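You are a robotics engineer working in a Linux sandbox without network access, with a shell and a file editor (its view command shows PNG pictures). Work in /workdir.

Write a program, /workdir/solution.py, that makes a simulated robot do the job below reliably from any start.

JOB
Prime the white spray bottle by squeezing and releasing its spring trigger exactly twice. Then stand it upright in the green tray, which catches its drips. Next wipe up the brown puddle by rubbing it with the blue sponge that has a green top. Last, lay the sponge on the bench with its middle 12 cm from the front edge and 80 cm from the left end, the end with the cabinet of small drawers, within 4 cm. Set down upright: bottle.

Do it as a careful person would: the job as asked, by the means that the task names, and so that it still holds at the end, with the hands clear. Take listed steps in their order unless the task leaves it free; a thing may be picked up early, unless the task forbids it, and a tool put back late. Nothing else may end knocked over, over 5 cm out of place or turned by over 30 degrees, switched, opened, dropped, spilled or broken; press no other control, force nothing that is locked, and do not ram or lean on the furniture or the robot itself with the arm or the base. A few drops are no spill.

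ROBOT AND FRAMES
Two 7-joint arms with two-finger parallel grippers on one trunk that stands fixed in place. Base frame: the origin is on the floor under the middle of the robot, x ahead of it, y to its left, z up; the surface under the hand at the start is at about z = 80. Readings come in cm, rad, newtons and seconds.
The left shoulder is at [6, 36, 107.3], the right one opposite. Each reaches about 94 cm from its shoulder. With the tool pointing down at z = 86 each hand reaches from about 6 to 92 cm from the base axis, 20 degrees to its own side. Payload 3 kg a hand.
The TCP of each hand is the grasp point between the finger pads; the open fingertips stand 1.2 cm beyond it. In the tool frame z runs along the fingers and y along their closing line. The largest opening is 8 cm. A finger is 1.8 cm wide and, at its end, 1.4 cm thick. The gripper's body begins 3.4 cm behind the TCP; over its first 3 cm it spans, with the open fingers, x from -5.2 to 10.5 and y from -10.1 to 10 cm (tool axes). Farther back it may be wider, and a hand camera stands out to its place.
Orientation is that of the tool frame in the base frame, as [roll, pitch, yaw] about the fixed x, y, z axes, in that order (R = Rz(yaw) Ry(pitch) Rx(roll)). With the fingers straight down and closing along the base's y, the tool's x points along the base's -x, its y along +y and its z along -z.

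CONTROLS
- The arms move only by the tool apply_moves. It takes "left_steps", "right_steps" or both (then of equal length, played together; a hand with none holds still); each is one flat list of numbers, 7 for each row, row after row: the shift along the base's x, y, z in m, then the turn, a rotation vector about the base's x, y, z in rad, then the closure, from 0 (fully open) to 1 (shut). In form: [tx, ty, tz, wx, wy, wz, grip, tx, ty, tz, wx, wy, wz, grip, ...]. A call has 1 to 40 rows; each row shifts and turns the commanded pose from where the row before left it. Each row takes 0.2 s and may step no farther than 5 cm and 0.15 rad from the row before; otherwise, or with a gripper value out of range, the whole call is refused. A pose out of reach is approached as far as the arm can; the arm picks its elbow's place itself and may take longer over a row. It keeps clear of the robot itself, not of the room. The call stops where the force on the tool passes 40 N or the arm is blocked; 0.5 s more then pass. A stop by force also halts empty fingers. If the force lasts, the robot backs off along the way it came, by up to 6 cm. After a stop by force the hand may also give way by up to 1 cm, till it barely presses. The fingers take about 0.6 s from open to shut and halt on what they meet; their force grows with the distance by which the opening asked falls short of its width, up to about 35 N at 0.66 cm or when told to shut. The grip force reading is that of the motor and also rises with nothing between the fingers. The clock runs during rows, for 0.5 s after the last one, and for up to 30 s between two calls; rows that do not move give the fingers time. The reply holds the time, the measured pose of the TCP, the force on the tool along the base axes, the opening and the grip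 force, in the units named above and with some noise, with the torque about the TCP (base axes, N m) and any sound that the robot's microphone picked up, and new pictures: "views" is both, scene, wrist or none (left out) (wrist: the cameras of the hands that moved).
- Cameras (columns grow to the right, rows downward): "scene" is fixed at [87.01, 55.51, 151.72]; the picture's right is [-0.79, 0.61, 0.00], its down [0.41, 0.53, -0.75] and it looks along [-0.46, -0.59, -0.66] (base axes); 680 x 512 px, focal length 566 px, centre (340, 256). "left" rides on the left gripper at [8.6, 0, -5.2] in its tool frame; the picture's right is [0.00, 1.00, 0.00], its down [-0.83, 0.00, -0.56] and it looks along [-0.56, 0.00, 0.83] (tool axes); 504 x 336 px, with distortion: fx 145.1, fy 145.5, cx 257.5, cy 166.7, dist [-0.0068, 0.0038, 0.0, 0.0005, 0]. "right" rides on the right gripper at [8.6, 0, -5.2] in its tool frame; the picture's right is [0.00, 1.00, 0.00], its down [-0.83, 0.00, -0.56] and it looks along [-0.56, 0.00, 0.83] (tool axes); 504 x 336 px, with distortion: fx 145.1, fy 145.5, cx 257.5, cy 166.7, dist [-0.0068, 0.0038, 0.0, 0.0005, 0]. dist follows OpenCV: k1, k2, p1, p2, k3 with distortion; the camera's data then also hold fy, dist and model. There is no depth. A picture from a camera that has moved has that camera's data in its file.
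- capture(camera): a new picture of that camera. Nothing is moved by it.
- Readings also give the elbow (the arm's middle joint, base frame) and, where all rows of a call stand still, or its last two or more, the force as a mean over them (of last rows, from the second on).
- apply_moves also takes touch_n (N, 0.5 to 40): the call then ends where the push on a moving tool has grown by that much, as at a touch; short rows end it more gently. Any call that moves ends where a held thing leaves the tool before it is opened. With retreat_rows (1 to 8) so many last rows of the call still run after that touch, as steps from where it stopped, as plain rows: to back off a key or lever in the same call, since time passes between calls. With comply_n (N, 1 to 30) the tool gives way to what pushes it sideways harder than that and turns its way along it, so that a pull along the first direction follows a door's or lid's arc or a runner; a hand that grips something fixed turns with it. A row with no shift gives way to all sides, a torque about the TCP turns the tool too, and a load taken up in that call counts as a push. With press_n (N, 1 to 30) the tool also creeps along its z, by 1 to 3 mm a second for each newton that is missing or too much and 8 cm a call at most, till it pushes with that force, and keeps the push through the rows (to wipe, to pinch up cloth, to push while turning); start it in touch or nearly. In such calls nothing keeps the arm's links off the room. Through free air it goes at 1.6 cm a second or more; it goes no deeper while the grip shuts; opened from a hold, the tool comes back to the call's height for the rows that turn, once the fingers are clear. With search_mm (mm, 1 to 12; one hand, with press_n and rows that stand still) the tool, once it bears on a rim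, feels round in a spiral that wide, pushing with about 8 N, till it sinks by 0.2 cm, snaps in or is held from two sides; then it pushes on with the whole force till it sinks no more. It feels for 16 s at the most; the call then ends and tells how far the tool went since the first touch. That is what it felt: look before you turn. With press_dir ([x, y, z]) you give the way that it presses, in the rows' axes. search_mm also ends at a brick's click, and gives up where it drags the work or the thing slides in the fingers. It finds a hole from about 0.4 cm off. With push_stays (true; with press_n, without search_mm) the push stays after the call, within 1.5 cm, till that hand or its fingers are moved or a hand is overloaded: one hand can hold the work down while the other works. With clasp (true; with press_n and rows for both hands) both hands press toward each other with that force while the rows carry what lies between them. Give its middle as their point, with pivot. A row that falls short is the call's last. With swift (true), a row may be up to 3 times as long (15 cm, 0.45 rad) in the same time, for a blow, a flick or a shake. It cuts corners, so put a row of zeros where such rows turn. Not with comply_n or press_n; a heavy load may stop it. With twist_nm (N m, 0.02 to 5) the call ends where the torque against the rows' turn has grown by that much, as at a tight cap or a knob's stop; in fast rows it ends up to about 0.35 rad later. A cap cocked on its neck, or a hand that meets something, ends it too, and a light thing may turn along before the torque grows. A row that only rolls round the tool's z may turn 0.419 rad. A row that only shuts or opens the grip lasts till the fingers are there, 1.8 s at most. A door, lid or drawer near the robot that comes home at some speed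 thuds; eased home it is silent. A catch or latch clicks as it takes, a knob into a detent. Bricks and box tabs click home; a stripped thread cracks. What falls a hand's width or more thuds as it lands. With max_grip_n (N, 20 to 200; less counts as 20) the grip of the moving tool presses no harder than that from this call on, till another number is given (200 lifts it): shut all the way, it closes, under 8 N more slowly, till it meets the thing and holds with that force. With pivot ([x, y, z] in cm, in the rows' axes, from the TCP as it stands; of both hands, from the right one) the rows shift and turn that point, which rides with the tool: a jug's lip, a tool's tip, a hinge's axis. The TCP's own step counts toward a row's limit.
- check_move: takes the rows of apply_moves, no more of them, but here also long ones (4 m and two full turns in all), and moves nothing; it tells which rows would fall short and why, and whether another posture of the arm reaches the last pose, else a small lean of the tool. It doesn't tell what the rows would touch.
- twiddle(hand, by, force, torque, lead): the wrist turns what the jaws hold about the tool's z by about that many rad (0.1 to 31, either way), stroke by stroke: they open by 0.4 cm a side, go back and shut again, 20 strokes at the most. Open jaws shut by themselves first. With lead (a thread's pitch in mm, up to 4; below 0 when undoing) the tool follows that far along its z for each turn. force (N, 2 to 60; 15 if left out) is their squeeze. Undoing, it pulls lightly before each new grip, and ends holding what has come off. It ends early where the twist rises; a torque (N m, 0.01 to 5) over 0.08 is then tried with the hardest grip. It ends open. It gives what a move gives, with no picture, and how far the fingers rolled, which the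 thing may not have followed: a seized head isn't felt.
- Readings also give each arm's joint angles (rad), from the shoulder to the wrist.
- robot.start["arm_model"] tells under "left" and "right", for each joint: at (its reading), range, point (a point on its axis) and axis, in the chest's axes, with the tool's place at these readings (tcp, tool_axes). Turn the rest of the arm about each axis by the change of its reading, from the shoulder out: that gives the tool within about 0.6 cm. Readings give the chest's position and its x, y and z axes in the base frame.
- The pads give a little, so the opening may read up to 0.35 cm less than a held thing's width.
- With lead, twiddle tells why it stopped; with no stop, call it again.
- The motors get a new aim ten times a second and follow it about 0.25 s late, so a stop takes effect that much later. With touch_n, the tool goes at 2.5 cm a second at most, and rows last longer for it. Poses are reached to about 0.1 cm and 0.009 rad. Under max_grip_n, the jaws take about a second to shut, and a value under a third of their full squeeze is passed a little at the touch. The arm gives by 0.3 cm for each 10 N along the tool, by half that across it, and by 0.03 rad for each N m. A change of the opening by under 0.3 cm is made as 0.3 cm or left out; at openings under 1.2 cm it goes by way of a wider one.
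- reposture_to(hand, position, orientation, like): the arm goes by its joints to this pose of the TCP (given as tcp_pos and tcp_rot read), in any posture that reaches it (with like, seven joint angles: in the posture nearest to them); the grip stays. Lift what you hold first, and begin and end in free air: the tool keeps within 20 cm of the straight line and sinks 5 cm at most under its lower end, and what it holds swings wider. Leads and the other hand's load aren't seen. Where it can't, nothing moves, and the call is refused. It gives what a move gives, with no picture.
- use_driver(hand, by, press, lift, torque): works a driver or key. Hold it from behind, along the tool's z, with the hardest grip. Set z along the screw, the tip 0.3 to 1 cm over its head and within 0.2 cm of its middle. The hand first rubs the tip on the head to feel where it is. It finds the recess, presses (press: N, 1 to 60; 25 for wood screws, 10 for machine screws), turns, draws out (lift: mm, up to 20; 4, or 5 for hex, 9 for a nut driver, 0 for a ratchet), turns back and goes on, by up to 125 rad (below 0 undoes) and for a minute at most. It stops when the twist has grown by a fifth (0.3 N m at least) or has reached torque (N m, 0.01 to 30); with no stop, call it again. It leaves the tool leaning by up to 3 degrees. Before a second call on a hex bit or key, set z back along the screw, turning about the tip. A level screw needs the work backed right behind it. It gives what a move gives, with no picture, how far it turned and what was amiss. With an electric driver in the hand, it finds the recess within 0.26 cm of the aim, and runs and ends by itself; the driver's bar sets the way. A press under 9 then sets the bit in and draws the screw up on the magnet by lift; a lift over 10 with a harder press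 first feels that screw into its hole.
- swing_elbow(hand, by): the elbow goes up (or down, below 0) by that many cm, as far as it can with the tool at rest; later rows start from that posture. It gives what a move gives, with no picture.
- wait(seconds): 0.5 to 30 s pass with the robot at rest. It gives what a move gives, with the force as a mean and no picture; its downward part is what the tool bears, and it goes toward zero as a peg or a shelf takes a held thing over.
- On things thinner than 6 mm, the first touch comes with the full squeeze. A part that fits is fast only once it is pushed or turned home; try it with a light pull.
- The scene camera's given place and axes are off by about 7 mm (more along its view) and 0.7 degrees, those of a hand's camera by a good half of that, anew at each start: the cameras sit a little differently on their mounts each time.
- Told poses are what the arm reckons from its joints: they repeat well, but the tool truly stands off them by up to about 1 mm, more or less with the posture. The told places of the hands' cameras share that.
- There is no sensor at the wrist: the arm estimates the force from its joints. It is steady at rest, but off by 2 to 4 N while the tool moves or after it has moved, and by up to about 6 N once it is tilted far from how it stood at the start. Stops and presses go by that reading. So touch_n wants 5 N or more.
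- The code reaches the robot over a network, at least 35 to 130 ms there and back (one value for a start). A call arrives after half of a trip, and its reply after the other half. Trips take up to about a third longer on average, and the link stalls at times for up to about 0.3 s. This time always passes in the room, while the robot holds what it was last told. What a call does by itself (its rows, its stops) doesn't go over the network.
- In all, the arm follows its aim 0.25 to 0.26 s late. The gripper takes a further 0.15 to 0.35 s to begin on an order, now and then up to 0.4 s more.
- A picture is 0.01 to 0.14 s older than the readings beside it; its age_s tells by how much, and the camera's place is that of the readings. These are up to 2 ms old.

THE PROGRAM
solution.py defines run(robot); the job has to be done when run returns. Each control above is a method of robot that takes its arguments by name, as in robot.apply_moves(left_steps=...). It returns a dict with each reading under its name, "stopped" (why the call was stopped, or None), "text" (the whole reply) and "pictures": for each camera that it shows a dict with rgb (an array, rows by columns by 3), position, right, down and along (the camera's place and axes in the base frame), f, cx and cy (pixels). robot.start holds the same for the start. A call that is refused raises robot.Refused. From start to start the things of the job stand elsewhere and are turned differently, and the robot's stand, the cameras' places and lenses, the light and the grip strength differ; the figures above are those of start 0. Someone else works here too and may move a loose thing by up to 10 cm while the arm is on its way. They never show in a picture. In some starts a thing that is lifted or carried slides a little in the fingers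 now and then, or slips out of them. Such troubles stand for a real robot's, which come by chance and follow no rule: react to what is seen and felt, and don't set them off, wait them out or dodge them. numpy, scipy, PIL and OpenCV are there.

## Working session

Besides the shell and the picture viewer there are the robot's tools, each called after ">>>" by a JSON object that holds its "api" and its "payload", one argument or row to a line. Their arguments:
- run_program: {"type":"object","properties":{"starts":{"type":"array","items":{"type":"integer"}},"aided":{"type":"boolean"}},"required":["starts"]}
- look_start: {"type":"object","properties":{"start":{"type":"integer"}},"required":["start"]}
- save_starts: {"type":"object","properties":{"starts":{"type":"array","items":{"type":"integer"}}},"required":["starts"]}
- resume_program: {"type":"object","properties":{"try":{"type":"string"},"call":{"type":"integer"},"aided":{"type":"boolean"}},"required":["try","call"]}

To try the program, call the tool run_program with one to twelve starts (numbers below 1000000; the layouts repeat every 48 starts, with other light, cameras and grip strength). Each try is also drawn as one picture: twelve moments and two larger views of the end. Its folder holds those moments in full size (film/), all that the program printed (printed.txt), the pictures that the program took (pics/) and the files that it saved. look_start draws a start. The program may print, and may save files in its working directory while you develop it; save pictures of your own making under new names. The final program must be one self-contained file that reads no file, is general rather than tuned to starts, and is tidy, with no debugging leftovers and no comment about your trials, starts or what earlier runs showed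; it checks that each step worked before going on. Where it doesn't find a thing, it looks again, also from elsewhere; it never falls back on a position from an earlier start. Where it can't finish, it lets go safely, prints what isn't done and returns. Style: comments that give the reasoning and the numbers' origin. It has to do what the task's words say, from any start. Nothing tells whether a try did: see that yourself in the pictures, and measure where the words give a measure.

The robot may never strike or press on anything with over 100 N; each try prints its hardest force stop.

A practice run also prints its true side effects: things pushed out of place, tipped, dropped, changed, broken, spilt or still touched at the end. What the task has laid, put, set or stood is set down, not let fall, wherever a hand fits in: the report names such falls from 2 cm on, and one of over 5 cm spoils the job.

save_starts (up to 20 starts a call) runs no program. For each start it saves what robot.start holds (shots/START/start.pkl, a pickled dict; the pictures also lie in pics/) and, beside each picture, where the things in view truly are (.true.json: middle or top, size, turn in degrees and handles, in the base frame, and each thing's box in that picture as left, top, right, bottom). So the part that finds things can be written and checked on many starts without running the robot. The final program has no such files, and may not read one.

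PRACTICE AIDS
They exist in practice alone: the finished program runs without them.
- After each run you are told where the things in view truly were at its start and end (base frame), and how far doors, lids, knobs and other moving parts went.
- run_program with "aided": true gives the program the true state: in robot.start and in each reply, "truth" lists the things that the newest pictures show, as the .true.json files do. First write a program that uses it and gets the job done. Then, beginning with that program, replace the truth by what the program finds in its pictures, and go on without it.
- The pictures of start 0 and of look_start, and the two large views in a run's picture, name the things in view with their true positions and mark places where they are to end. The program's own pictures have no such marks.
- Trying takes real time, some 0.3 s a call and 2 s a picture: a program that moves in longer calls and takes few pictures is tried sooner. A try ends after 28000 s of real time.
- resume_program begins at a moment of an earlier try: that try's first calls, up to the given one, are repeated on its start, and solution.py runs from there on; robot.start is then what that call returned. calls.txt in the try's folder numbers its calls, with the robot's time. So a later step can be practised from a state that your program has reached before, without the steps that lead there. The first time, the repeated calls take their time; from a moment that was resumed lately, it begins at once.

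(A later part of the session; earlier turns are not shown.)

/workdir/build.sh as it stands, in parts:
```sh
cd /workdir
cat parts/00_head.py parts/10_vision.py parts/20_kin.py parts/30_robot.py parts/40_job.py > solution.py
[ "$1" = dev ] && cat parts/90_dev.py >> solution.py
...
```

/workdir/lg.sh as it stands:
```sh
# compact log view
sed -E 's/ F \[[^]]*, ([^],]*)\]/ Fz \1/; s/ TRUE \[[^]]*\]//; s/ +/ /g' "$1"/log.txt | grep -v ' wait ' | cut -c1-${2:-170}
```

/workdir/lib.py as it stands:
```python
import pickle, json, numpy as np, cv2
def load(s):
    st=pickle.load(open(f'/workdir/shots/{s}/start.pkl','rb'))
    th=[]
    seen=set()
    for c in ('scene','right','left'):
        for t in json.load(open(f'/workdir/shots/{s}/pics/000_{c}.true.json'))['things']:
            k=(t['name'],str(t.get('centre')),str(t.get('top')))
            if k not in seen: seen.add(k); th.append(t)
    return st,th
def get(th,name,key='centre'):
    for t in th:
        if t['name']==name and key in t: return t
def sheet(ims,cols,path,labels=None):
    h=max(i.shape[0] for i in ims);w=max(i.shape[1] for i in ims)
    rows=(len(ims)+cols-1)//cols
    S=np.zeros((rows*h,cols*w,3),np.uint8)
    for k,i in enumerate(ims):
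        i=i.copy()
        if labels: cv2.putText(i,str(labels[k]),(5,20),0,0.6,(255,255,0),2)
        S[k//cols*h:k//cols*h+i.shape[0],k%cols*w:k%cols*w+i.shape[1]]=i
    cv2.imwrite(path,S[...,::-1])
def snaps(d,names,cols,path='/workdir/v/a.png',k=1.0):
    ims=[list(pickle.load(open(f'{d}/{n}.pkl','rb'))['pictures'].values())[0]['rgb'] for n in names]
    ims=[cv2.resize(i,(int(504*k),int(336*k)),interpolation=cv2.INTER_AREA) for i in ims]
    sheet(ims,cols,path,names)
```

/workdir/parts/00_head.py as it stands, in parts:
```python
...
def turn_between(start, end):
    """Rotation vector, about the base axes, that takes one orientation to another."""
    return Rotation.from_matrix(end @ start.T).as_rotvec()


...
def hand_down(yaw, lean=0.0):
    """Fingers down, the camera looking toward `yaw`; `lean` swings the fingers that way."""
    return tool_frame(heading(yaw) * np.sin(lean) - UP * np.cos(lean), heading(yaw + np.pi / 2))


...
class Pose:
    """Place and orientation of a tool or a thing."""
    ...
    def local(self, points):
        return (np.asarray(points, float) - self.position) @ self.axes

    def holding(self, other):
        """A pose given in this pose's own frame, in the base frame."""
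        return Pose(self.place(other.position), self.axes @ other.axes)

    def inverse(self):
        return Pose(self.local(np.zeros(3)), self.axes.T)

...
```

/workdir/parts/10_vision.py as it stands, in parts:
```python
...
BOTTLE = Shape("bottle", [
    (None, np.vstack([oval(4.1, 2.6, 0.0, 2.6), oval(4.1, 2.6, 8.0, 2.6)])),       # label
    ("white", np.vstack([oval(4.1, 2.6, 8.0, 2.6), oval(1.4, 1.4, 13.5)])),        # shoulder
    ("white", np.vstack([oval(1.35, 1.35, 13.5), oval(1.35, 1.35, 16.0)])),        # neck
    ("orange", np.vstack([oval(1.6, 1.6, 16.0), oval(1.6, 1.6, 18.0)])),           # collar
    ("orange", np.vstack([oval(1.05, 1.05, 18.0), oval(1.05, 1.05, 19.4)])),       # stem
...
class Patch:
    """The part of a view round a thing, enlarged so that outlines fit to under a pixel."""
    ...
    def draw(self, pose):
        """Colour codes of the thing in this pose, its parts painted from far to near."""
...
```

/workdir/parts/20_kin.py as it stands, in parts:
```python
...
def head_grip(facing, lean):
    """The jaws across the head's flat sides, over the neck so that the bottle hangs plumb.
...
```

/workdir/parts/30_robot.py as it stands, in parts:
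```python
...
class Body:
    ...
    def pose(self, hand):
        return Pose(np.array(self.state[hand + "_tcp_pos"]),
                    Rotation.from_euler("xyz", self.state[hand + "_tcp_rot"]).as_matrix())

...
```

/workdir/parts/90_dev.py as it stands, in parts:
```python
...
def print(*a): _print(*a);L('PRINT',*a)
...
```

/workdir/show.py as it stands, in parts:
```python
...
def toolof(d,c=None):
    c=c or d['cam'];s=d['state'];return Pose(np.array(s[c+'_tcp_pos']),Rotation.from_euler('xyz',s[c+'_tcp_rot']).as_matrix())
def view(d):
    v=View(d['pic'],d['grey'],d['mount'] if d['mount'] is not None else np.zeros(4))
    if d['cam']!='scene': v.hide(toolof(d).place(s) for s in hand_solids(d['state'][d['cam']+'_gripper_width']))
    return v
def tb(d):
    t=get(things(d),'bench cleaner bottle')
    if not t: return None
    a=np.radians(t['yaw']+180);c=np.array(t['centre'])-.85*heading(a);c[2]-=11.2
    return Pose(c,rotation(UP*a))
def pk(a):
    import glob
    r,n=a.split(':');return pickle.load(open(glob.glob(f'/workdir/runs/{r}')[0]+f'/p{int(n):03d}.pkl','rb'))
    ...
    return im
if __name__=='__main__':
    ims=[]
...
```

View /workdir/runs/017_start40/film.png

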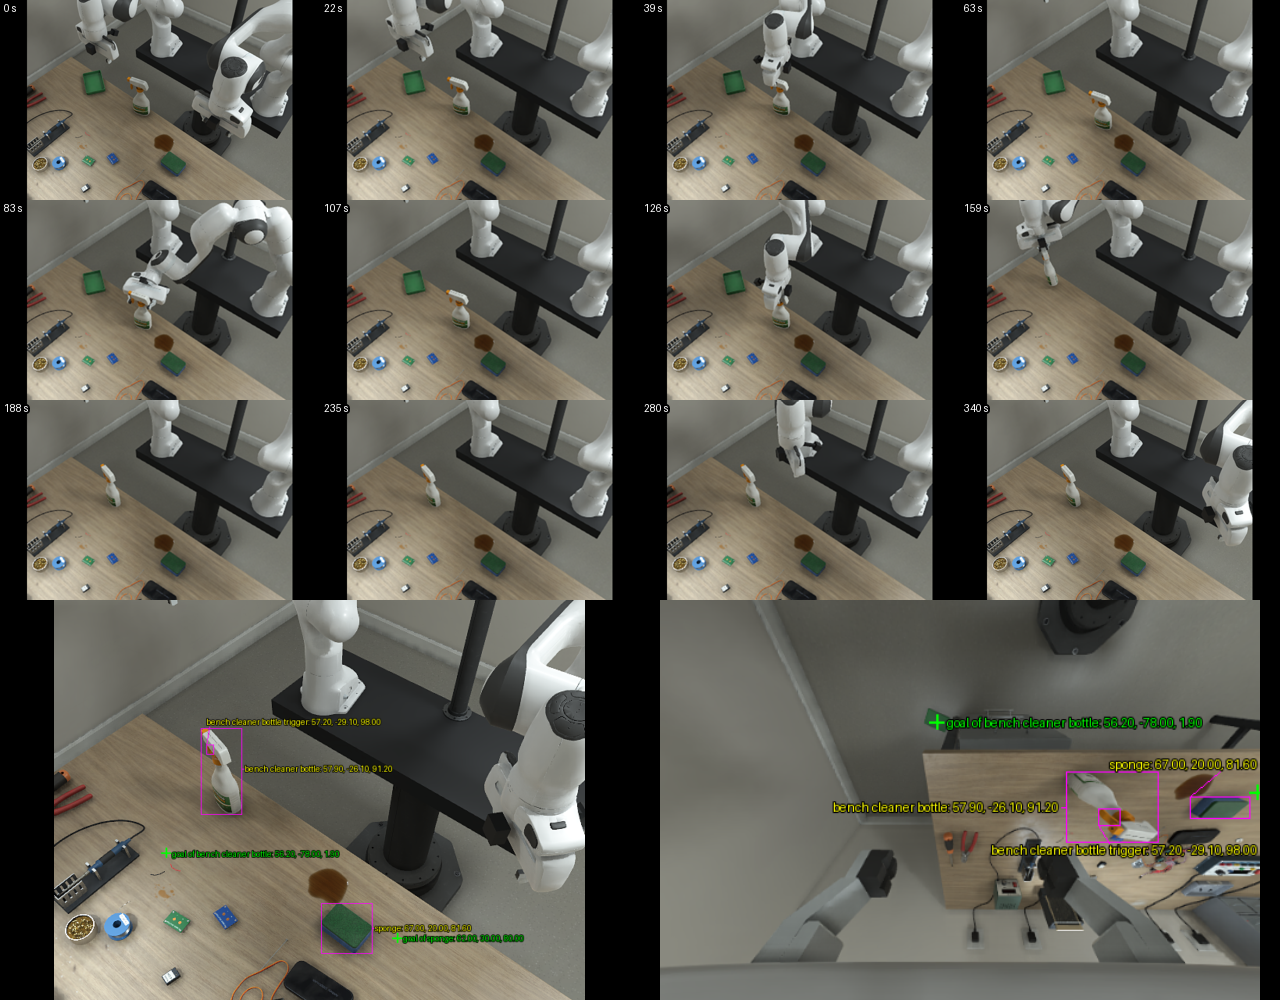

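```bash
cd /workdir; sh lg.sh runs/017_start44 170 | grep -E 'slide|carry_bottle|lower_bottle|move_bottle/grip' | cut -c1-130| head -50; echo; sh lg.sh runs/017_start31 170 | grep -E 'slide|carry_bottle|move_bottle/grip' | cut -c1-130| head -60
```

```text
49 69.7 stand_in_tray/move_bottle/grip apply r [84.3, -4.69, 100.22] Fz 1.1 w 2.38 g 42.6 
 slide 51 0.0 true off [-0.03 0.05 -0.07] tilt 0 yaw -1
52 72.1 move_bottle/carry_bottle/move apply r [84.39, -4.69, 101.38] Fz -6.1 w 2.38 g 42.8 
53 74.9 move_bottle/carry_bottle/move apply r [77.54, -14.51, 101.63] Fz 1.4 w 2.38 g 43.1 
 slide 54 2.75 true off [ 1.19 2. -1.28] tilt 2 yaw -0
55 75.9 take_back/lower_bottle/feel apply r [77.59, -14.64, 101.62] Fz -1.2 w 2.38 g 42.9 
70 99.2 stand_in_tray/move_bottle/grip apply r [79.23, -12.39, 100.23] Fz 0.6 w 2.38 g 43.0 
 slide 72 0.5 true off [-0.26 -0.03 -0.08] tilt 0 yaw -0
73 101.7 take_back/lower_bottle/feel apply r [79.22, -12.38, 100.23] Fz 1.1 w 2.38 g 43.1 stopped in row 2 (right hand): the force
74 102.8 take_back/lower_bottle/feel apply r [79.2, -12.37, 100.23] Fz -0.2 w 2.38 g 43.2 stopped in row 2 (right hand): the force
90 126.2 stand_in_tray/move_bottle/grip apply r [79.28, -12.52, 100.18] Fz -1.6 w 2.38 g 43.3 
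 slide 92 0.5 true off [-0.18 -0.14 0.07] tilt 0 yaw 0
93 128.7 take_back/lower_bottle/feel apply r [79.26, -12.5, 100.18] Fz -1.6 w 2.38 g 42.7 stopped in row 2 (right hand): the force
94 129.9 take_back/lower_bottle/feel apply r [79.22, -12.5, 100.17] Fz -1.9 w 2.38 g 42.9 stopped in row 2 (right hand): the force
110 153.5 stand_in_tray/move_bottle/grip apply r [79.29, -12.49, 100.24] Fz -0.8 w 2.38 g 42.7 
 slide 112 0.75 true off [-0.1 -0.04 -0.09] tilt 0 yaw 1
113 156.0 take_back/lower_bottle/feel apply r [79.27, -12.46, 100.22] Fz -0.9 w 2.38 g 43.4 stopped in row 1 (right hand): the for
114 157.3 take_back/lower_bottle/feel apply r [79.3, -12.49, 100.23] Fz -0.9 w 2.38 g 43.0 stopped in row 1 (right hand): the forc
130 181.0 stand_in_tray/move_bottle/grip apply r [79.33, -12.52, 100.2] Fz -0.6 w 2.38 g 43.2 
 slide 132 0.75 true off [-0.03 0.14 -0.05] tilt 0 yaw -0
133 183.0 take_back/lower_bottle/feel apply r [79.31, -12.5, 100.2] Fz 4.4 w 2.38 g 42.5 
149 206.8 stand_in_tray/move_bottle/grip apply r [79.4, -12.55, 100.21] Fz -0.3 w 2.38 g 43.2 
 slide 151 0.5 true off [-0.13 0.03 -0.06] tilt 0 yaw -0
152 209.3 take_back/lower_bottle/feel apply r [79.39, -12.53, 100.21] Fz 0.0 w 2.38 g 42.5 stopped in row 2 (right hand): the forc
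153 210.5 take_back/lower_bottle/feel apply r [79.4, -12.53, 100.21] Fz -0.5 w 2.38 g 43.2 stopped in row 2 (right hand): the forc
169 233.9 stand_in_tray/move_bottle/grip apply r [79.43, -12.6, 100.14] Fz 0.2 w 2.38 g 43.2 
 slide 171 0.5 true off [0.04 0.09 0.01] tilt 0 yaw 1
172 236.5 take_back/lower_bottle/feel apply r [79.41, -12.59, 100.14] Fz 0.3 w 2.38 g 42.8 stopped in row 2 (right hand): the forc
173 237.7 take_back/lower_bottle/feel apply r [79.4, -12.58, 100.14] Fz 0.5 w 2.38 g 43.3 stopped in row 2 (right hand): the force
189 261.1 stand_in_tray/move_bottle/grip apply r [79.49, -12.6, 100.2] Fz -0.6 w 2.38 g 42.8 
 slide 191 0.5 true off [-0.1 0.07 -0.05] tilt 0 yaw 0
192 263.6 take_back/lower_bottle/feel apply r [79.47, -12.57, 100.19] Fz -0.4 w 2.38 g 43.1 stopped in row 2 (right hand): the for
193 264.8 take_back/lower_bottle/feel apply r [79.48, -12.57, 100.19] Fz -1.0 w 2.38 g 43.0 stopped in row 2 (right hand): the for

50 65.3 stand_in_tray/move_bottle/grip apply r [62.67, -26.55, 100.18] Fz 0.0 w 2.4 g 35.0 
 slide 52 0.5 true off [-0.08 -0.01 -0.03] tilt 0 yaw 0
69 90.1 stand_in_tray/move_bottle/grip apply r [62.61, -26.57, 100.23] Fz -0.7 w 2.4 g 34.6 
 slide 71 0.5 true off [-0. -0.02 -0.08] tilt 0 yaw -0
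88 115.2 stand_in_tray/move_bottle/grip apply r [62.56, -26.59, 100.24] Fz -0.1 w 2.4 g 35.2 
 slide 90 0.5 true off [ 0.01 0.13 -0.09] tilt 0 yaw 0
107 140.2 stand_in_tray/move_bottle/grip apply r [62.56, -26.62, 100.25] Fz 0.3 w 2.4 g 35.2 
 slide 109 0.5 true off [-0.08 0.02 -0.1 ] tilt 0 yaw 0
126 165.0 stand_in_tray/move_bottle/grip apply r [62.56, -26.54, 100.22] Fz -0.2 w 2.4 g 35.3 
 slide 128 0.5 true off [ 0.02 0. -0.07] tilt 0 yaw 1
145 190.0 stand_in_tray/move_bottle/grip apply r [62.6, -26.59, 100.22] Fz -0.1 w 2.4 g 35.1 
 slide 147 0.5 true off [ 0.09 0.09 -0.07] tilt 0 yaw -0
164 214.9 stand_in_tray/move_bottle/grip apply r [62.47, -26.54, 100.19] Fz -0.1 w 2.4 g 34.8 
 slide 166 0.25 true off [ 0.08 0.09 -0.04] tilt 0 yaw -0
167 217.2 move_bottle/carry_bottle/move apply r [62.44, -26.53, 101.43] Fz -6.0 w 2.4 g 35.1 
168 220.0 move_bottle/carry_bottle/move apply r [60.92, -38.34, 101.42] Fz -5.7 w 2.4 g 35.1 
 slide 169 0.25 true off [0.17 0.04 0.03] tilt 0 yaw -0
170 221.6 move_bottle/carry_bottle/move apply r [60.36, -42.28, 101.37] Fz -5.2 w 2.4 g 35.3 
 slide 171 0.25 true off [ 0.1 0.11 -0.02] tilt 0 yaw 0
172 222.9 move_bottle/carry_bottle/move apply r [60.37, -42.35, 103.33] Fz -6.0 w 2.4 g 35.0 
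173 224.7 move_bottle/carry_bottle/move apply r [59.59, -48.13, 103.32] Fz -5.5 w 2.4 g 34.6 
 slide 174 0.25 true off [0.1 0.08 0.03] tilt 0 yaw -0
175 226.3 move_bottle/carry_bottle/move apply r [59.03, -52.03, 103.23] Fz -5.4 w 2.4 g 34.8 
 slide 176 0.25 true off [ 0.16 -0.02 0.02] tilt 0 yaw 0
```

```bash
cd /workdir; cat runs/01[4-7]*/log.txt | grep ' slide ' | awk '{$1="";$2="";print}' | sed 's/true off//' | python3 -c "
import sys,re,numpy as np
R=[]
for l in sys.stdin:
    v=[float(x) for x in re.findall(r'-?\d+\.?\d*',l)]
    if len(v)>=6:R.append(v[:6])
R=np.array(R);print(len(R))
big=(np.abs(R[:,1:4]).max(1)>0.7)|(R[:,0]>0.4)
print(big.sum());np.set_printoptions(suppress=True,linewidth=150)
print(np.abs(R[~big]).max(0),R[~big].std(0))
"; for d in runs/01[4-7]*; do grep ' slide ' $d/log.txt | python3 -c "
import sys,re
last=0;out=[]
for l in sys.stdin:
    v=[float(x) for x in re.findall(r'-?\d+\.?\d*',l)]
    if len(v)>=7 and (max(map(abs,v[2:5]))>0.7 or v[1]>0.4): out.append(f'{int(v[0])}:{v[1]}|{v[2]:.1f},{v[3]:.1f},{v[4]:.1f},t{v[5]:.0f}')
if out: print('$d'[5:],' '.join(out))
"; done
```

```text
252
34
[0.25 0.55 0.45 0.5  1.   1.  ] [0.07825102 0.12358899 0.14478936 0.07124832 0.31863404 0.3448614 ]
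014_start26 31:1.75|0.1,0.5,-1.3,t1 88:1.0|-0.3,1.2,-1.2,t3 91:0.0|-0.4,1.0,-0.3,t2
014_start7 83:1.0|-0.0,-0.1,-1.4,t0
014_start9 54:0.75|1.2,1.8,-1.1,t3 57:0.0|1.4,1.8,-0.4,t2 60:0.0|1.5,1.6,-0.4,t2
015_start10 52:0.75|0.2,0.4,-1.3,t0
015_start12 57:2.0|0.8,0.7,-1.1,t4 79:1.75|0.6,0.0,-1.4,t0
016_start18 52:1.5|-0.3,0.1,-1.2,t0
017_start31 52:0.5|-0.1,-0.0,-0.0,t0 71:0.5|-0.0,-0.0,-0.1,t0 90:0.5|0.0,0.1,-0.1,t0 109:0.5|-0.1,0.0,-0.1,t0 128:0.5|0.0,0.0,-0.1,t0 147:0.5|0.1,0.1,-0.1,t0
017_start40 87:0.0|-0.1,1.7,-1.2,t1 89:0.0|0.3,1.7,-1.3,t2 92:0.0|0.6,1.6,-1.2,t2 94:0.0|0.8,1.6,-1.3,t1 96:0.0|0.7,1.6,-1.2,t2 98:0.0|0.7,1.7,-1.2,t1 100:0.0|0.6,1.6,-1.2,t2 102:0.0|0.6,1.7,-1.2,t2 104:0.0|0.5,1.7,-1.3,t2
017_start44 54:2.75|1.2,2.0,-1.3,t2 72:0.5|-0.3,-0.0,-0.1,t0 92:0.5|-0.2,-0.1,0.1,t0 112:0.75|-0.1,-0.0,-0.1,t0 132:0.75|-0.0,0.1,-0.1,t0 151:0.5|-0.1,0.0,-0.1,t0 171:0.5|0.0,0.1,0.0,t0 191:0.5|-0.1,0.1,-0.1,t0
```

```bash
cd /workdir; python3 show.py 017_start40:84 017_start40:87 017_start40:92 017_start44:51 017_start44:54 017_start44:72 017_start31:52 017_start31:169 017_start31:176; cat runs/01[4-7]*/log.txt | grep 'carry_bottle/move' | sed -E 's/.* F \[([^]]*)\].*/\1/' | python3 -c "
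import sys,numpy as np
R=np.array([[float(x) for x in l.split(',')] for l in sys.stdin]);print(len(R));print(np.histogram(R[:,2],np.arange(-11,6)))"
```

```text
280
(array([  0,   1,   2,  30,  57, 106,  52,  17,   1,   0,   1,   1,   5,
         4,   2,   0]), array([-11, -10,  -9,  -8,  -7,  -6,  -5,  -4,  -3,  -2,  -1,   0,   1,
         2,   3,   4,   5]))
```

View /workdir/v/a.png

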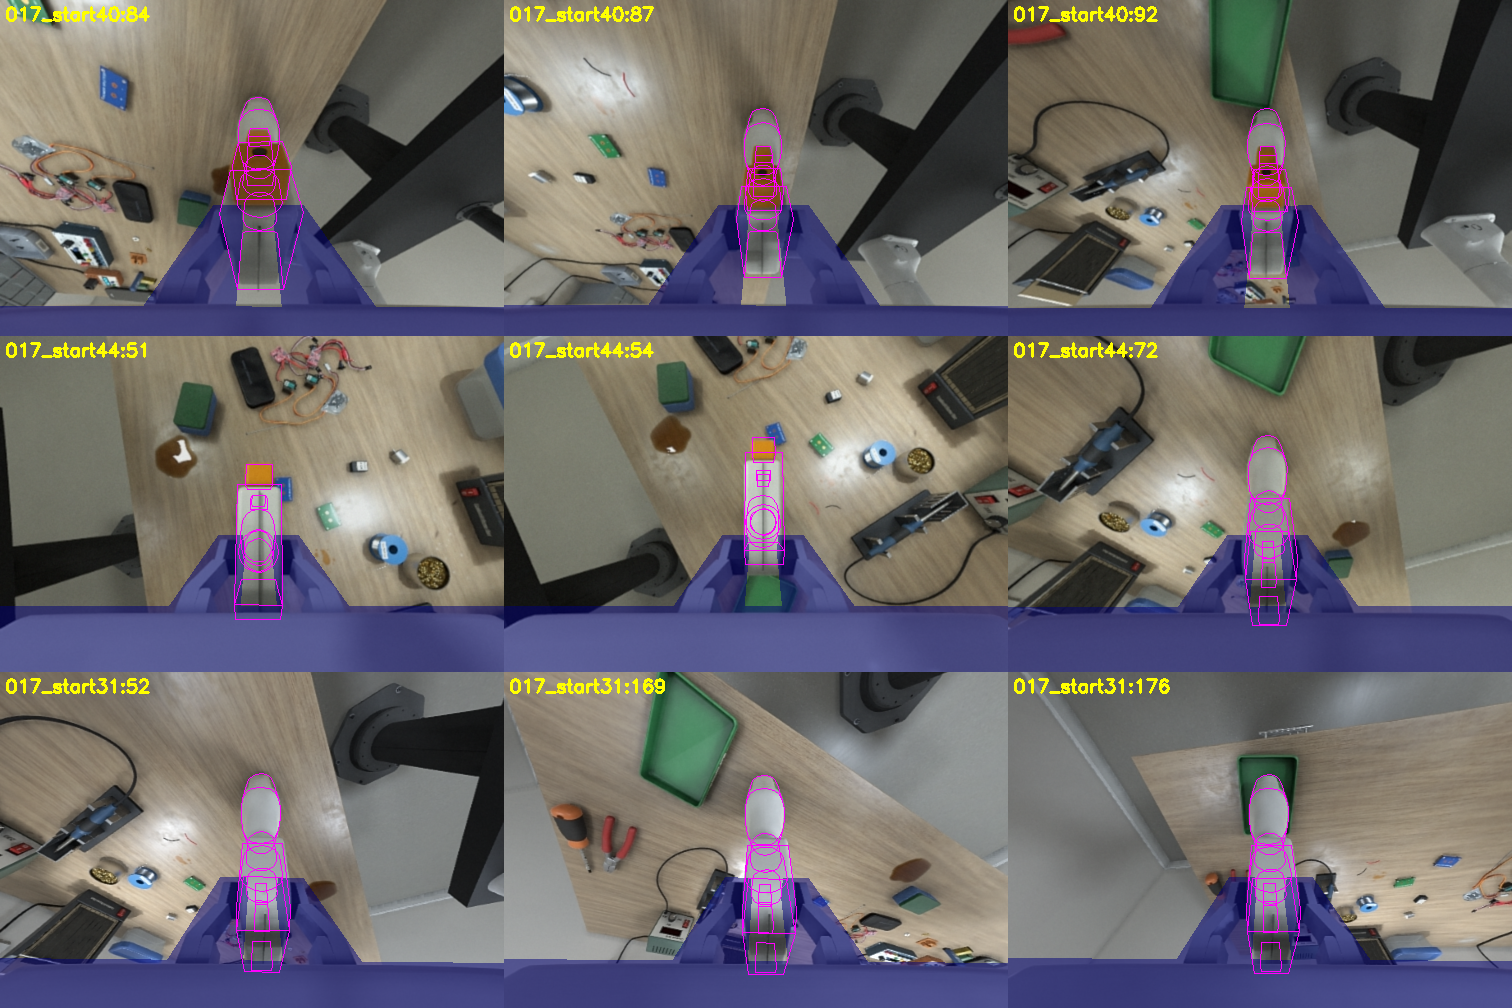

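```bash
cd /workdir; cat > tslide.py <<'EOF'
from show import *
import glob,re,time
from multiprocessing import Pool
def cases():
    out=[]
    for d in sorted(glob.glob('runs/01[4-7]*')):
        for l in open(d+'/log.txt'):
            if l.startswith('    slide'):
                v=[float(x) for x in re.findall(r'-?\d+\.?\d*',l)]
                if len(v)>=7: out.append((d[5:]+':'+str(int(v[0])),v[1],np.array(v[2:5]),v[5],v[6]))
    return out
def edges(d,v):
    rgb=cv2.GaussianBlur(d['pic']['rgb']/d['grey'],(0,0),0.8)
    lg=np.log(rgb.mean(2)+20)
    g=lambda a:np.hypot(cv2.Sobel(a,cv2.CV_64F,1,0)/8,cv2.Sobel(a,cv2.CV_64F,0,1)/8)
    return np.tanh((g(lg)+2*g(v.warmth))/0.06).astype(np.float32)
def fit(c):
    name,old,off,tilt,dyaw=c
    d=pk(name);v=view(d);t=tb(d)
    # nominal pose in the jaws
    tool=toolof(d)
    best=min(((np.linalg.norm(turn_between(tool.axes@hand_down(f,l).T,t.axes)),f,l) for f in(0,np.pi) for l in(0,.35,-.35,.7,-.7)))
    _,f,l=best
    grip=head_grip(f,l);pose=tool.holding(grip.inverse())
    true=pose.local(t.position)
    patch=Patch(v,BOTTLE,pose,2.5,220)
    warp=np.column_stack([np.eye(2),-patch.corner])*patch.zoom
    E=cv2.warpAffine(edges(d,v),warp,patch.seen.shape[::-1])
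    seen=cv2.erode(patch.seen,np.ones((7,7)))>0.5
    def sc(x,z):
        dr=patch.draw(pose.holding(Pose(np.array([x,0,-z]),np.eye(3))))
        dr[dr==1]=patch.codes['white']
        b=(cv2.morphologyEx(dr,cv2.MORPH_GRADIENT,np.ones((2,2)))>0)&seen
        return E[b].mean() if b.sum()>20 else 0
    G=[(sc(x,z),x,z) for x in np.arange(-2.5,2.6,.25) for z in np.arange(-.25,3,.25)]
    s,x,z=max(G);s0=max(g[0] for g in G if abs(g[1])<.6 and g[2]<.3)
    return name,f,l,true,x,z,s,s0
exec(open('parts/20_kin.py').read())
if __name__=='__main__':
    C=cases()
    with Pool(8) as p:R=p.map(fit,C)
    for r in R:
        name,f,l,true,x,z,s,s0=r
        if abs(true[2])>.5 or z>.3 or abs(x)>.6: print(name,f'f {f:.0f} l {l}',true,'fit',x,-z,f'{s:.2f} {s0:.2f}')
    print(len(R),sum(r[1]==0 for r in R))
EOF
nproc; time python3 tslide.py
```

```text
2
014_start13:51 f 0 l 0.7 [ 0.04  0.   -0.35] fit 0.0 -0.5 0.82 0.76
014_start13:54 f 0 l 0.7 [-0.09  0.02 -0.38] fit 0.0 -0.5 0.85 0.79
014_start13:56 f 0 l 0.7 [-0.    0.01 -0.34] fit 0.0 -0.5 0.91 0.83
014_start13:59 f 0 l 0.7 [-0.09 -0.02 -0.31] fit 0.0 -0.5 0.87 0.77
014_start16:47 f 3 l -0.35 [ 0.23 -0.13 -0.31] fit -0.25 -0.5 0.86 0.83
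014_start16:50 f 3 l -0.35 [ 0.2  -0.02 -0.3 ] fit -0.5 -0.5 0.87 0.82
014_start16:53 f 3 l -0.35 [ 0.19 -0.02 -0.21] fit -0.25 -0.75 0.92 0.87
014_start21:83 f 3 l 0 [ 0.15 -0.01 -0.2 ] fit -0.25 -0.5 0.93 0.92
014_start26:31 f 3 l 0 [ 0.46  0.01 -1.53] fit 0.25 -1.75 0.80 0.65
014_start26:34 f 3 l 0 [ 0.38 -0.02 -1.5 ] fit 0.25 -1.75 0.87 0.70
014_start26:85 f 0 l 0 [-0.08 -0.01 -0.39] fit 0.0 -0.75 0.87 0.81
014_start26:88 f 0 l 0 [ 1.19  0.29 -1.72] fit 0.75 -2.0 0.70 0.60
014_start26:91 f 0 l 0 [ 1.07  0.05 -1.77] fit 1.25 -2.25 0.76 0.66
014_start7:29 f 3 l 0 [ 0.13  0.1  -0.34] fit -0.5 -0.75 0.83 0.77
014_start7:32 f 3 l 0 [ 0.09  0.1  -0.23] fit 0.0 -0.5 0.84 0.82
014_start7:34 f 3 l 0 [ 0.32  0.1  -0.29] fit 0.0 -0.5 0.87 0.83
014_start7:80 f 3 l 0 [ 0.22  0.11 -0.31] fit 0.0 -0.5 0.86 0.80
014_start7:83 f 3 l 0 [ 0.03  0.16 -1.91] fit -0.5 -2.25 0.91 0.75
014_start7:102 f 3 l 0 [ 0.34  0.07 -0.36] fit 0.0 -0.5 0.86 0.85
014_start7:105 f 3 l 0 [ 0.45  0.01 -0.37] fit 0.0 -0.5 0.87 0.87
014_start9:51 f 0 l 0 [ 0.05  0.02 -0.33] fit 0.0 -0.5 0.87 0.83
014_start9:54 f 0 l 0 [ 2.15  0.12 -1.4 ] fit 2.25 -2.25 0.79 0.57
014_start9:57 f 0 l 0 [ 2.25  0.07 -1.41] fit 1.75 -1.5 0.80 0.56
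014_start9:60 f 0 l 0 [ 2.23  0.18 -1.4 ] fit 1.75 -1.5 0.83 0.70
015_start10:52 f 3 l 0 [-0.43  0.   -1.26] fit -0.75 -1.5 0.93 0.83
015_start10:55 f 3 l 0 [-0.58  0.03 -1.31] fit -1.25 -1.75 0.87 0.76
015_start10:57 f 3 l 0 [-0.48 -0.02 -1.29] fit -1.0 -1.75 0.92 0.78
015_start10:59 f 3 l 0 [-0.62 -0.07 -1.27] fit -1.0 -1.75 0.94 0.83
015_start11:29 f 3 l 0 [ 0.13  0.03 -0.07] fit -0.25 -0.5 0.82 0.78
015_start11:32 f 3 l 0 [ 0.09  0.06 -0.02] fit -0.75 -0.75 0.80 0.76
015_start11:87 f 3 l 0 [0.14 0.09 0.04] fit -0.5 -0.5 0.80 0.77
015_start11:92 f 3 l 0 [0.21 0.03 0.05] fit -0.25 -0.5 0.79 0.79
015_start11:94 f 3 l 0 [0.33 0.07 0.01] fit -0.25 -0.5 0.78 0.77
015_start12:52 f 3 l 0 [0.23 0.12 0.01] fit -0.25 -0.5 0.77 0.76
015_start12:57 f 3 l 0 [ 0.77  0.66 -1.08] fit 1.0 -0.75 0.67 0.56
015_start12:79 f 3 l 0 [ 0.56  0.08 -1.33] fit 0.5 -1.0 0.80 0.68
015_start2:47 f 3 l 0 [ 0.06 -0.01  0.02] fit -0.75 -0.5 0.78 0.78
015_start2:50 f 3 l 0 [0.07 0.02 0.03] fit -0.75 -0.5 0.78 0.76
015_start2:52 f 3 l 0 [ 0.   -0.04  0.09] fit -0.75 -0.5 0.78 0.74
015_start2:54 f 3 l 0 [-0.01 -0.03  0.01] fit -0.75 -0.5 0.80 0.77
015_start2:57 f 3 l 0 [0.11 0.03 0.08] fit -0.5 -1.25 0.82 0.82
015_start4:54 f 3 l 0 [ 0.2  -0.04  0.02] fit -0.5 -1.5 0.76 0.72
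015_start4:57 f 3 l 0 [ 0.2  -0.14 -0.03] fit -0.5 -0.5 0.79 0.77
016_start18:52 f 3 l 0 [ 0.35  0.03 -1.14] fit 0.0 -1.5 0.89 0.75
016_start19:61 f 3 l 0 [ 0.27 -0.03 -0.04] fit -0.25 -0.5 0.87 0.86
016_start20:62 f 3 l 0 [ 0.01 -0.04  0.03] fit -0.25 -0.5 0.86 0.86
016_start25:47 f 3 l 0 [ 0.15 -0.   -0.08] fit -0.25 -0.5 0.86 0.84
016_start25:50 f 3 l 0 [ 0.27  0.06 -0.06] fit -0.25 -0.5 0.85 0.84
016_start25:53 f 3 l 0 [ 0.17 -0.04 -0.04] fit -0.25 -0.5 0.83 0.79
017_start31:52 f 0 l 0 [-0.05  0.06  0.02] fit 0.0 -0.5 0.89 0.89
017_start31:71 f 0 l 0 [-0.02 -0.01 -0.03] fit 0.0 -0.5 0.90 0.89
017_start31:90 f 0 l 0 [ 0.11  0.06 -0.04] fit 0.0 -0.5 0.86 0.85
017_start31:128 f 0 l 0 [ 0.01 -0.01 -0.02] fit 0.0 -0.5 0.88 0.87
017_start31:166 f 0 l 0 [ 0.12 -0.01  0.01] fit 0.0 -0.5 0.88 0.87
017_start31:169 f 0 l 0 [ 0.17 -0.04  0.08] fit 0.0 -0.5 0.89 0.88
017_start31:171 f 0 l 0 [0.13 0.07 0.03] fit 0.25 -0.75 0.86 0.85
017_start31:174 f 0 l 0 [0.1  0.07 0.08] fit 0.25 -0.5 0.89 0.87
017_start32:55 f 3 l -0.7 [ 0.02  0.13 -0.07] fit 0.0 -0.5 0.85 0.82
017_start35:50 f 3 l 0 [ 0.03 -0.04  0.01] fit -0.25 -0.5 0.81 0.80
017_start35:52 f 3 l 0 [ 0.17 -0.04 -0.03] fit -0.25 -0.5 0.87 0.85
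017_start35:55 f 3 l 0 [0.08 0.07 0.  ] fit -0.25 -0.5 0.86 0.85
017_start35:57 f 3 l 0 [ 0.07 -0.05  0.05] fit -0.25 -0.5 0.87 0.85
017_start36:56 f 3 l 0 [ 0.2   0.11 -0.1 ] fit -0.25 -0.5 0.86 0.84
017_start36:62 f 3 l 0 [ 0.19  0.09 -0.04] fit -0.25 -0.5 0.83 0.81
017_start37:53 f 3 l -0.35 [ 0.18 -0.07 -0.05] fit -0.5 -0.5 0.80 0.74
017_start37:56 f 3 l -0.35 [0.11 0.08 0.04] fit -0.5 -0.5 0.85 0.82
017_start37:58 f 3 l -0.35 [ 0.07  0.01 -0.  ] fit -0.5 -0.5 0.87 0.86
017_start37:61 f 3 l -0.35 [ 0.18 -0.07  0.04] fit -0.5 -0.5 0.87 0.83
017_start37:63 f 3 l -0.35 [ 0.15  0.01 -0.05] fit -0.5 -0.5 0.87 0.87
017_start37:65 f 3 l -0.35 [ 0.07  0.   -0.03] fit -0.25 -0.5 0.92 0.91
017_start38:52 f 3 l 0 [ 0.11  0.03 -0.04] fit -0.25 -0.5 0.89 0.88
017_start39:29 f 3 l 0 [ 0.12  0.01 -0.03] fit -0.75 -0.5 0.79 0.78
017_start39:32 f 3 l 0 [0.08 0.   0.01] fit -0.5 -0.5 0.79 0.78
017_start39:84 f 3 l 0 [ 0.2   0.01 -0.07] fit -0.5 -0.5 0.80 0.78
017_start40:87 f 3 l 0 [-1.73 -0.04 -1.2 ] fit -1.75 -1.5 0.83 0.47
017_start40:89 f 3 l 0 [-1.68 -0.11 -1.23] fit -2.0 -1.75 0.86 0.43
017_start40:92 f 3 l 0 [-1.74  0.04 -1.17] fit -2.25 -1.75 0.89 0.50
017_start40:94 f 3 l 0 [-1.8  -0.08 -1.26] fit -2.0 -1.5 0.90 0.53
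017_start40:96 f 3 l 0 [-1.75 -0.04 -1.19] fit -2.0 -1.5 0.90 0.53
017_start40:98 f 3 l 0 [-1.83 -0.05 -1.2 ] fit -2.0 -1.5 0.89 0.53
017_start40:100 f 3 l 0 [-1.73 -0.08 -1.2 ] fit -2.0 -1.5 0.91 0.54
017_start40:102 f 3 l 0 [-1.81  0.   -1.18] fit -2.0 -1.5 0.91 0.57
017_start40:104 f 3 l 0 [-1.79 -0.05 -1.23] fit -2.0 -1.75 0.90 0.56
017_start41:52 f 3 l -0.35 [ 0.07 -0.13 -0.  ] fit -0.25 -0.5 0.84 0.79
017_start41:60 f 3 l -0.35 [0.05 0.05 0.06] fit -0.5 -0.5 0.77 0.77
017_start44:51 f 3 l -0.7 [ 0.04  0.05 -0.02] fit 0.25 -0.5 0.95 0.94
017_start44:54 f 3 l -0.7 [ 2.31  0.01 -1.25] fit 2.25 -1.75 0.91 0.47
017_start44:72 f 0 l 0 [-0.16  0.21 -0.03] fit 0.0 -0.5 0.86 0.85
017_start44:171 f 0 l 0 [0.09 0.02 0.06] fit 0.25 -0.5 0.81 0.78
017_start44:191 f 0 l 0 [-0.    0.13  0.  ] fit 0.25 -0.5 0.83 0.82
252 42
real	0m24.951s
user	0m45.694s
sys	0m2.085s
```

```bash
cd /workdir; ls runs; for d in runs/01[0-3]*; do echo == $d; grep -E 'thud|left the tool|held|PRINT' $d/log.txt | cut -c1-200 | head -8; done
```

```text
004_start20
005_start0
006_start4
007_start3
008_start3
009_start3
010_start3
011_start3
012_start13
012_start16
012_start21
012_start26
012_start7
012_start9
013_start7
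014_start13
014_start16
014_start21
014_start26
014_start7
014_start9
015_start0
015_start1
015_start10
015_start11
015_start12
015_start14
015_start15
015_start2
015_start4
015_start5
015_start6
015_start8
016_start17
016_start18
016_start19
016_start20
016_start22
016_start23
016_start24
016_start25
016_start27
016_start28
016_start29
016_start30
017_start31
017_start32
017_start33
017_start34
017_start35
017_start36
017_start37
017_start38
017_start39
017_start40
017_start41
017_start44
== runs/010_start3
== runs/011_start3
PRINT Done.
== runs/012_start13
PRINT stand_in_tray: the tray is not where it was
PRINT wipe: some of the puddle is left
PRINT wipe: some of the puddle is left
257 521.4 wipe/pick_sponge/grip apply l [68.68, 24.13, 82.28] F [-0.2, 0.4, 2.0] w 3.16 g 9.9  stopped in row 2 (left hand): the held thing left the tool; the commanded pose is now the 
PRINT wipe: some of the puddle is left
PRINT wipe: some of the puddle is left
PRINT wipe: some of the puddle is left
PRINT Not done: wipe, lay_sponge
== runs/012_start16
PRINT stand_in_tray: the tray is not where it was
PRINT stand_in_tray: the bottle is not where it was
PRINT stand_in_tray: the bottle is not where it was
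PRINT stand_in_tray: the bottle is not where it was
PRINT stand_in_tray: the bottle is not where it was
PRINT Not done: stand_in_tray, wipe, lay_sponge
== runs/012_start21
PRINT prime: the bottle has been moved
PRINT prime: the bottle has been moved
PRINT prime: the bottle has been moved
PRINT prime: the bottle has been moved
PRINT prime: the bottle has been moved
PRINT Not done: prime, stand_in_tray, wipe, lay_sponge
== runs/012_start26
PRINT stand_in_tray: the bottle is not where it was
PRINT stand_in_tray: the bottle is not where it was
PRINT stand_in_tray: the bottle is not where it was
PRINT stand_in_tray: the bottle is not where it was
PRINT stand_in_tray: the bottle is not where it was
PRINT Not done: stand_in_tray, wipe, lay_sponge
== runs/012_start7
PRINT prime: the left hand can't reach its place
PRINT prime: the left hand can't reach its place
PRINT prime: the left hand can't reach its place
PRINT prime: the left hand can't reach its place
PRINT prime: the left hand can't reach its place
PRINT Not done: prime, stand_in_tray, wipe, lay_sponge
== runs/012_start9
PRINT stand_in_tray: the right hand was stopped in row 5 (right hand): the force on the tool passed its limit at 40 N (the readings are from after the stop); the commanded pose is now the measured one
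68 97.6 stand_in_tray/carry_bottle/move apply r [69.22, -22.2, 104.28] F [0.3, 0.5, -0.3] w 0.0 g 24.0  stopped in row 7 (right hand): the held thing left the tool; the commanded pose is now the
PRINT stand_in_tray: the right hand was stopped in row 7 (right hand): the held thing left the tool; the commanded pose is now the measured one
PRINT Done.
== runs/013_start7grep: runs/010_start3/log.txt: No such file or directory
grep: runs/013_start7/log.txt: No such file or directory
```

```bash
cd /workdir; for s in 012_start9 012_start26 012_start16; do echo == $s; sh lg.sh runs/$s 150 | grep -E 'carry_bottle|take_bottle|refine|track|grip' | tail -n +8 | head -26; done; sh lg.sh runs/014_start7 150 | grep -E 'carry_bottle|slide|take_back|PRINT'
```

```text
== 012_start9
26 38.1 pump/stroke/grip apply r [70.51, -13.27, 95.9] Fz -0.1 w 4.88 g 30.7 click 
28 40.9 pump/stroke/grip apply r [70.51, -13.31, 95.91] Fz -0.5 w 7.97 g 0.1 
 refine 31 bottle [ 70.26 -14.13 80. ] yaw 59 tilt 0 m 0.77 0 ERR [-0.02 -0.2 0.05] -1
 refine 33 bottle [ 70.28 -14.09 80. ] yaw 58 tilt 0 m 0.85 0 ERR [ 0.01 -0.15 0.05] -2
 track 42 bottle [ 70.15 -14.1 80. ] yaw 59 tilt 0 m 0.75 0 ERR [-0.13 -0.16 0.05] -1
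 track 44 bottle [ 70.15 -14.09 80. ] yaw 59 tilt 0 m 0.75 0 ERR [-0.12 -0.15 0.05] -1
47 68.0 stand_in_tray/pick_bottle/grip apply r [70.11, -14.05, 100.47] Fz 0.5 w 2.39 g 30.9 
49 70.7 stand_in_tray/carry_bottle/move apply r [70.16, -14.04, 104.26] Fz -0.4 w 2.45 g 0.0 stopped in row 5 (right hand): the force on the tool pass
50 72.8 recover/let_go/grip apply r [70.14, -14.05, 104.08] Fz -0.4 w 7.99 g 0.0 
 track 59 bottle [ 70.15 -14.35 80. ] yaw 59 tilt 0 m 0.74 0 ERR [-0.03 -0.21 0.05] -1
 track 61 bottle [ 70.18 -14.24 80. ] yaw 59 tilt 0 m 0.78 0 ERR [ 0.01 -0.1 0.05] -1
64 92.9 stand_in_tray/pick_bottle/grip apply r [70.24, -14.19, 100.57] Fz 0.7 w 2.39 g 30.8 
66 95.4 stand_in_tray/carry_bottle/move apply r [70.19, -14.27, 104.29] Fz -6.1 w 2.39 g 31.2 
 refine 67 bottle [ 69.78 -14.81 84.35] yaw 59 tilt 2 m 0.00 0 ERR [-0.38 -0.58 0.6 ] -0
68 97.6 stand_in_tray/carry_bottle/move apply r [69.22, -22.2, 104.28] Fz -0.3 w 0.0 g 24.0 stopped in row 7 (right hand): the held thing left the too
69 99.6 recover/let_go/grip apply r [69.2, -22.18, 104.28] Fz -0.7 w 7.99 g 0.2 
 track 78 bottle [ 69.4 -17.75 80. ] yaw 56 tilt 0 m 0.74 0 ERR [-0.15 -0.13 0.05] -2
 track 80 bottle [ 69.42 -17.76 80. ] yaw 56 tilt 0 m 0.79 0 ERR [-0.13 -0.14 0.05] -2
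83 119.3 stand_in_tray/pick_bottle/grip apply r [69.44, -17.74, 100.56] Fz 0.4 w 2.39 g 30.4 
85 121.9 stand_in_tray/carry_bottle/move apply r [69.4, -17.75, 104.26] Fz -5.8 w 2.39 g 31.3 
 refine 86 bottle [ 69.28 -18.06 84.29] yaw 56 tilt 0 m 0.00 0 ERR [-0.26 -0.44 0.54] -1
87 125.1 stand_in_tray/carry_bottle/move apply r [67.99, -31.56, 104.31] Fz -5.7 w 2.39 g 30.9 
 refine 88 bottle [ 67.72 -31.92 84.47] yaw 49 tilt 1 m 0.00 0 ERR [-0.42 -0.57 0.72] -0
89 128.3 stand_in_tray/carry_bottle/move apply r [66.61, -45.25, 104.26] Fz -6.1 w 2.39 g 30.9 
 refine 90 bottle [ 66.47 -45.42 84.32] yaw 42 tilt 0 m 0.00 0 ERR [-0.2 -0.25 0.67] -0
 track 91 tray [ 66.77 -45.04 80. ] yaw 42 tilt 0 m 0.96 None ERR [-0.03 -0.14 0. ] -1
== 012_start26
31 46.7 pump/stroke/grip apply l [53.73, -18.43, 95.98] Fz 1.2 w 4.96 g 34.0 click 
33 49.4 pump/stroke/grip apply l [53.73, -18.43, 95.98] Fz 1.1 w 7.99 g 0.1 
 refine 36 bottle [ 53.88 -19.35 80. ] yaw 81 tilt 0 m 0.81 0 ERR [-0. -0.01 0.05] -1
 refine 38 bottle [ 53.88 -19.33 80. ] yaw 81 tilt 0 m 0.87 0 ERR [-0. 0.01 0.05] -1
 track 53 bottle None 0
 track 65 bottle None 0
 track 77 bottle None 0
 track 89 bottle None 0
 track 101 bottle None 0
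== 012_start16
34 52.1 pump/stroke/grip apply r [80.87, -6.35, 95.93] Fz -0.8 w 8.01 g 0.0 
 refine 37 bottle [80.28 -6.26 80. ] yaw 1 tilt 0 m 0.77 0 ERR [-0.27 -0.05 0.05] 0
 refine 39 bottle [80.31 -6.19 80. ] yaw 1 tilt 0 m 0.84 0 ERR [-0.24 0.02 0.05] 0
 track 57 bottle [80.46 -6.11 80. ] yaw 2 tilt 0 m 0.74 0 ERR [-0.09 0.11 0.05] 1
 track 59 bottle [80.4 -6.13 80. ] yaw 1 tilt 0 m 0.80 0 ERR [-0.15 0.09 0.05] 0
62 101.3 stand_in_tray/pick_bottle/grip apply r [80.41, -6.15, 100.52] Fz 0.3 w 2.41 g 33.5 
64 103.8 stand_in_tray/carry_bottle/move apply r [80.35, -6.04, 104.29] Fz -5.6 w 2.41 g 32.7 
 refine 65 bottle [77.83 -6.17 84.74] yaw 1 tilt 6 m 0.78 0 ERR [-2.62 -0.05 0.99] 0
66 106.3 stand_in_tray/carry_bottle/move apply r [76.22, -14.24, 103.45] Fz -4.7 w 2.38 g 32.4 
 refine 67 bottle [ 74.33 -13.53 84.15] yaw -23 tilt 5 m 0.86 6 ERR [-2.89 1.24 1.1 ] -0
68 108.9 stand_in_tray/carry_bottle/move apply r [71.75, -22.45, 103.22] Fz -3.2 w 2.38 g 32.5 
 refine 69 bottle [ 71.18 -21.59 83.94] yaw -49 tilt 2 m 0.84 11 ERR [-1.97 2.27 0.89] 0
 track 70 tray None None
73 114.1 recover/let_go/grip apply r [71.81, -22.42, 101.77] Fz 3.0 w 7.95 g 0.0 
 track 93 bottle None 101
 track 111 bottle None 101
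 track 129 bottle None 101
 track 147 bottle None 101
 slide 29 0.0 true off [-0.11 0.12 -0.09] tilt 0 yaw 0
30 46.1 move_bottle/carry_bottle/move apply r [52.86, -30.5, 101.69] Fz -5.1 w 2.41 g 29.7 
31 48.5 move_bottle/carry_bottle/move apply r [56.93, -32.37, 101.63] Fz -6.2 w 2.41 g 30.6 
 slide 32 0.0 true off [-0.14 0.01 0.02] tilt 0 yaw -0
33 50.6 move_bottle/carry_bottle/move apply r [59.83, -33.92, 101.69] Fz -4.6 w 2.41 g 30.0 
 slide 34 0.0 true off [-0.33 0.02 -0.04] tilt 0 yaw -0
 slide 80 0.25 true off [-0.24 -0.02 -0.06] tilt 0 yaw -0
81 112.3 move_bottle/carry_bottle/move apply r [58.33, -33.47, 101.95] Fz -6.5 w 2.38 g 30.3 
82 114.6 move_bottle/carry_bottle/move apply r [60.09, -29.78, 102.11] Fz 2.1 w 2.38 g 30.3 
 slide 83 1.0 true off [-0.02 -0.15 -1.41] tilt 0 yaw 0
84 116.4 move_bottle/carry_bottle/move apply r [60.18, -29.76, 105.17] Fz -0.3 w 0.0 g 22.1 stopped in row 5 (right hand): the held thing left the too
PRINT stand_in_tray: the right hand was stopped in row 5 (right hand): the held thing left the tool; the commanded pose is now the measured one
 slide 102 0.25 true off [-0.34 -0.06 -0.11] tilt 0 yaw 0
103 140.9 move_bottle/carry_bottle/move apply r [60.67, -29.88, 104.29] Fz -5.4 w 2.41 g 29.9 
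104 145.1 move_bottle/carry_bottle/move apply r [65.77, -16.16, 104.37] Fz -6.2 w 2.41 g 30.1 
 slide 105 0.0 true off [-0.05 -0.45 0.13] tilt 0 yaw 0
PRINT Done.
```

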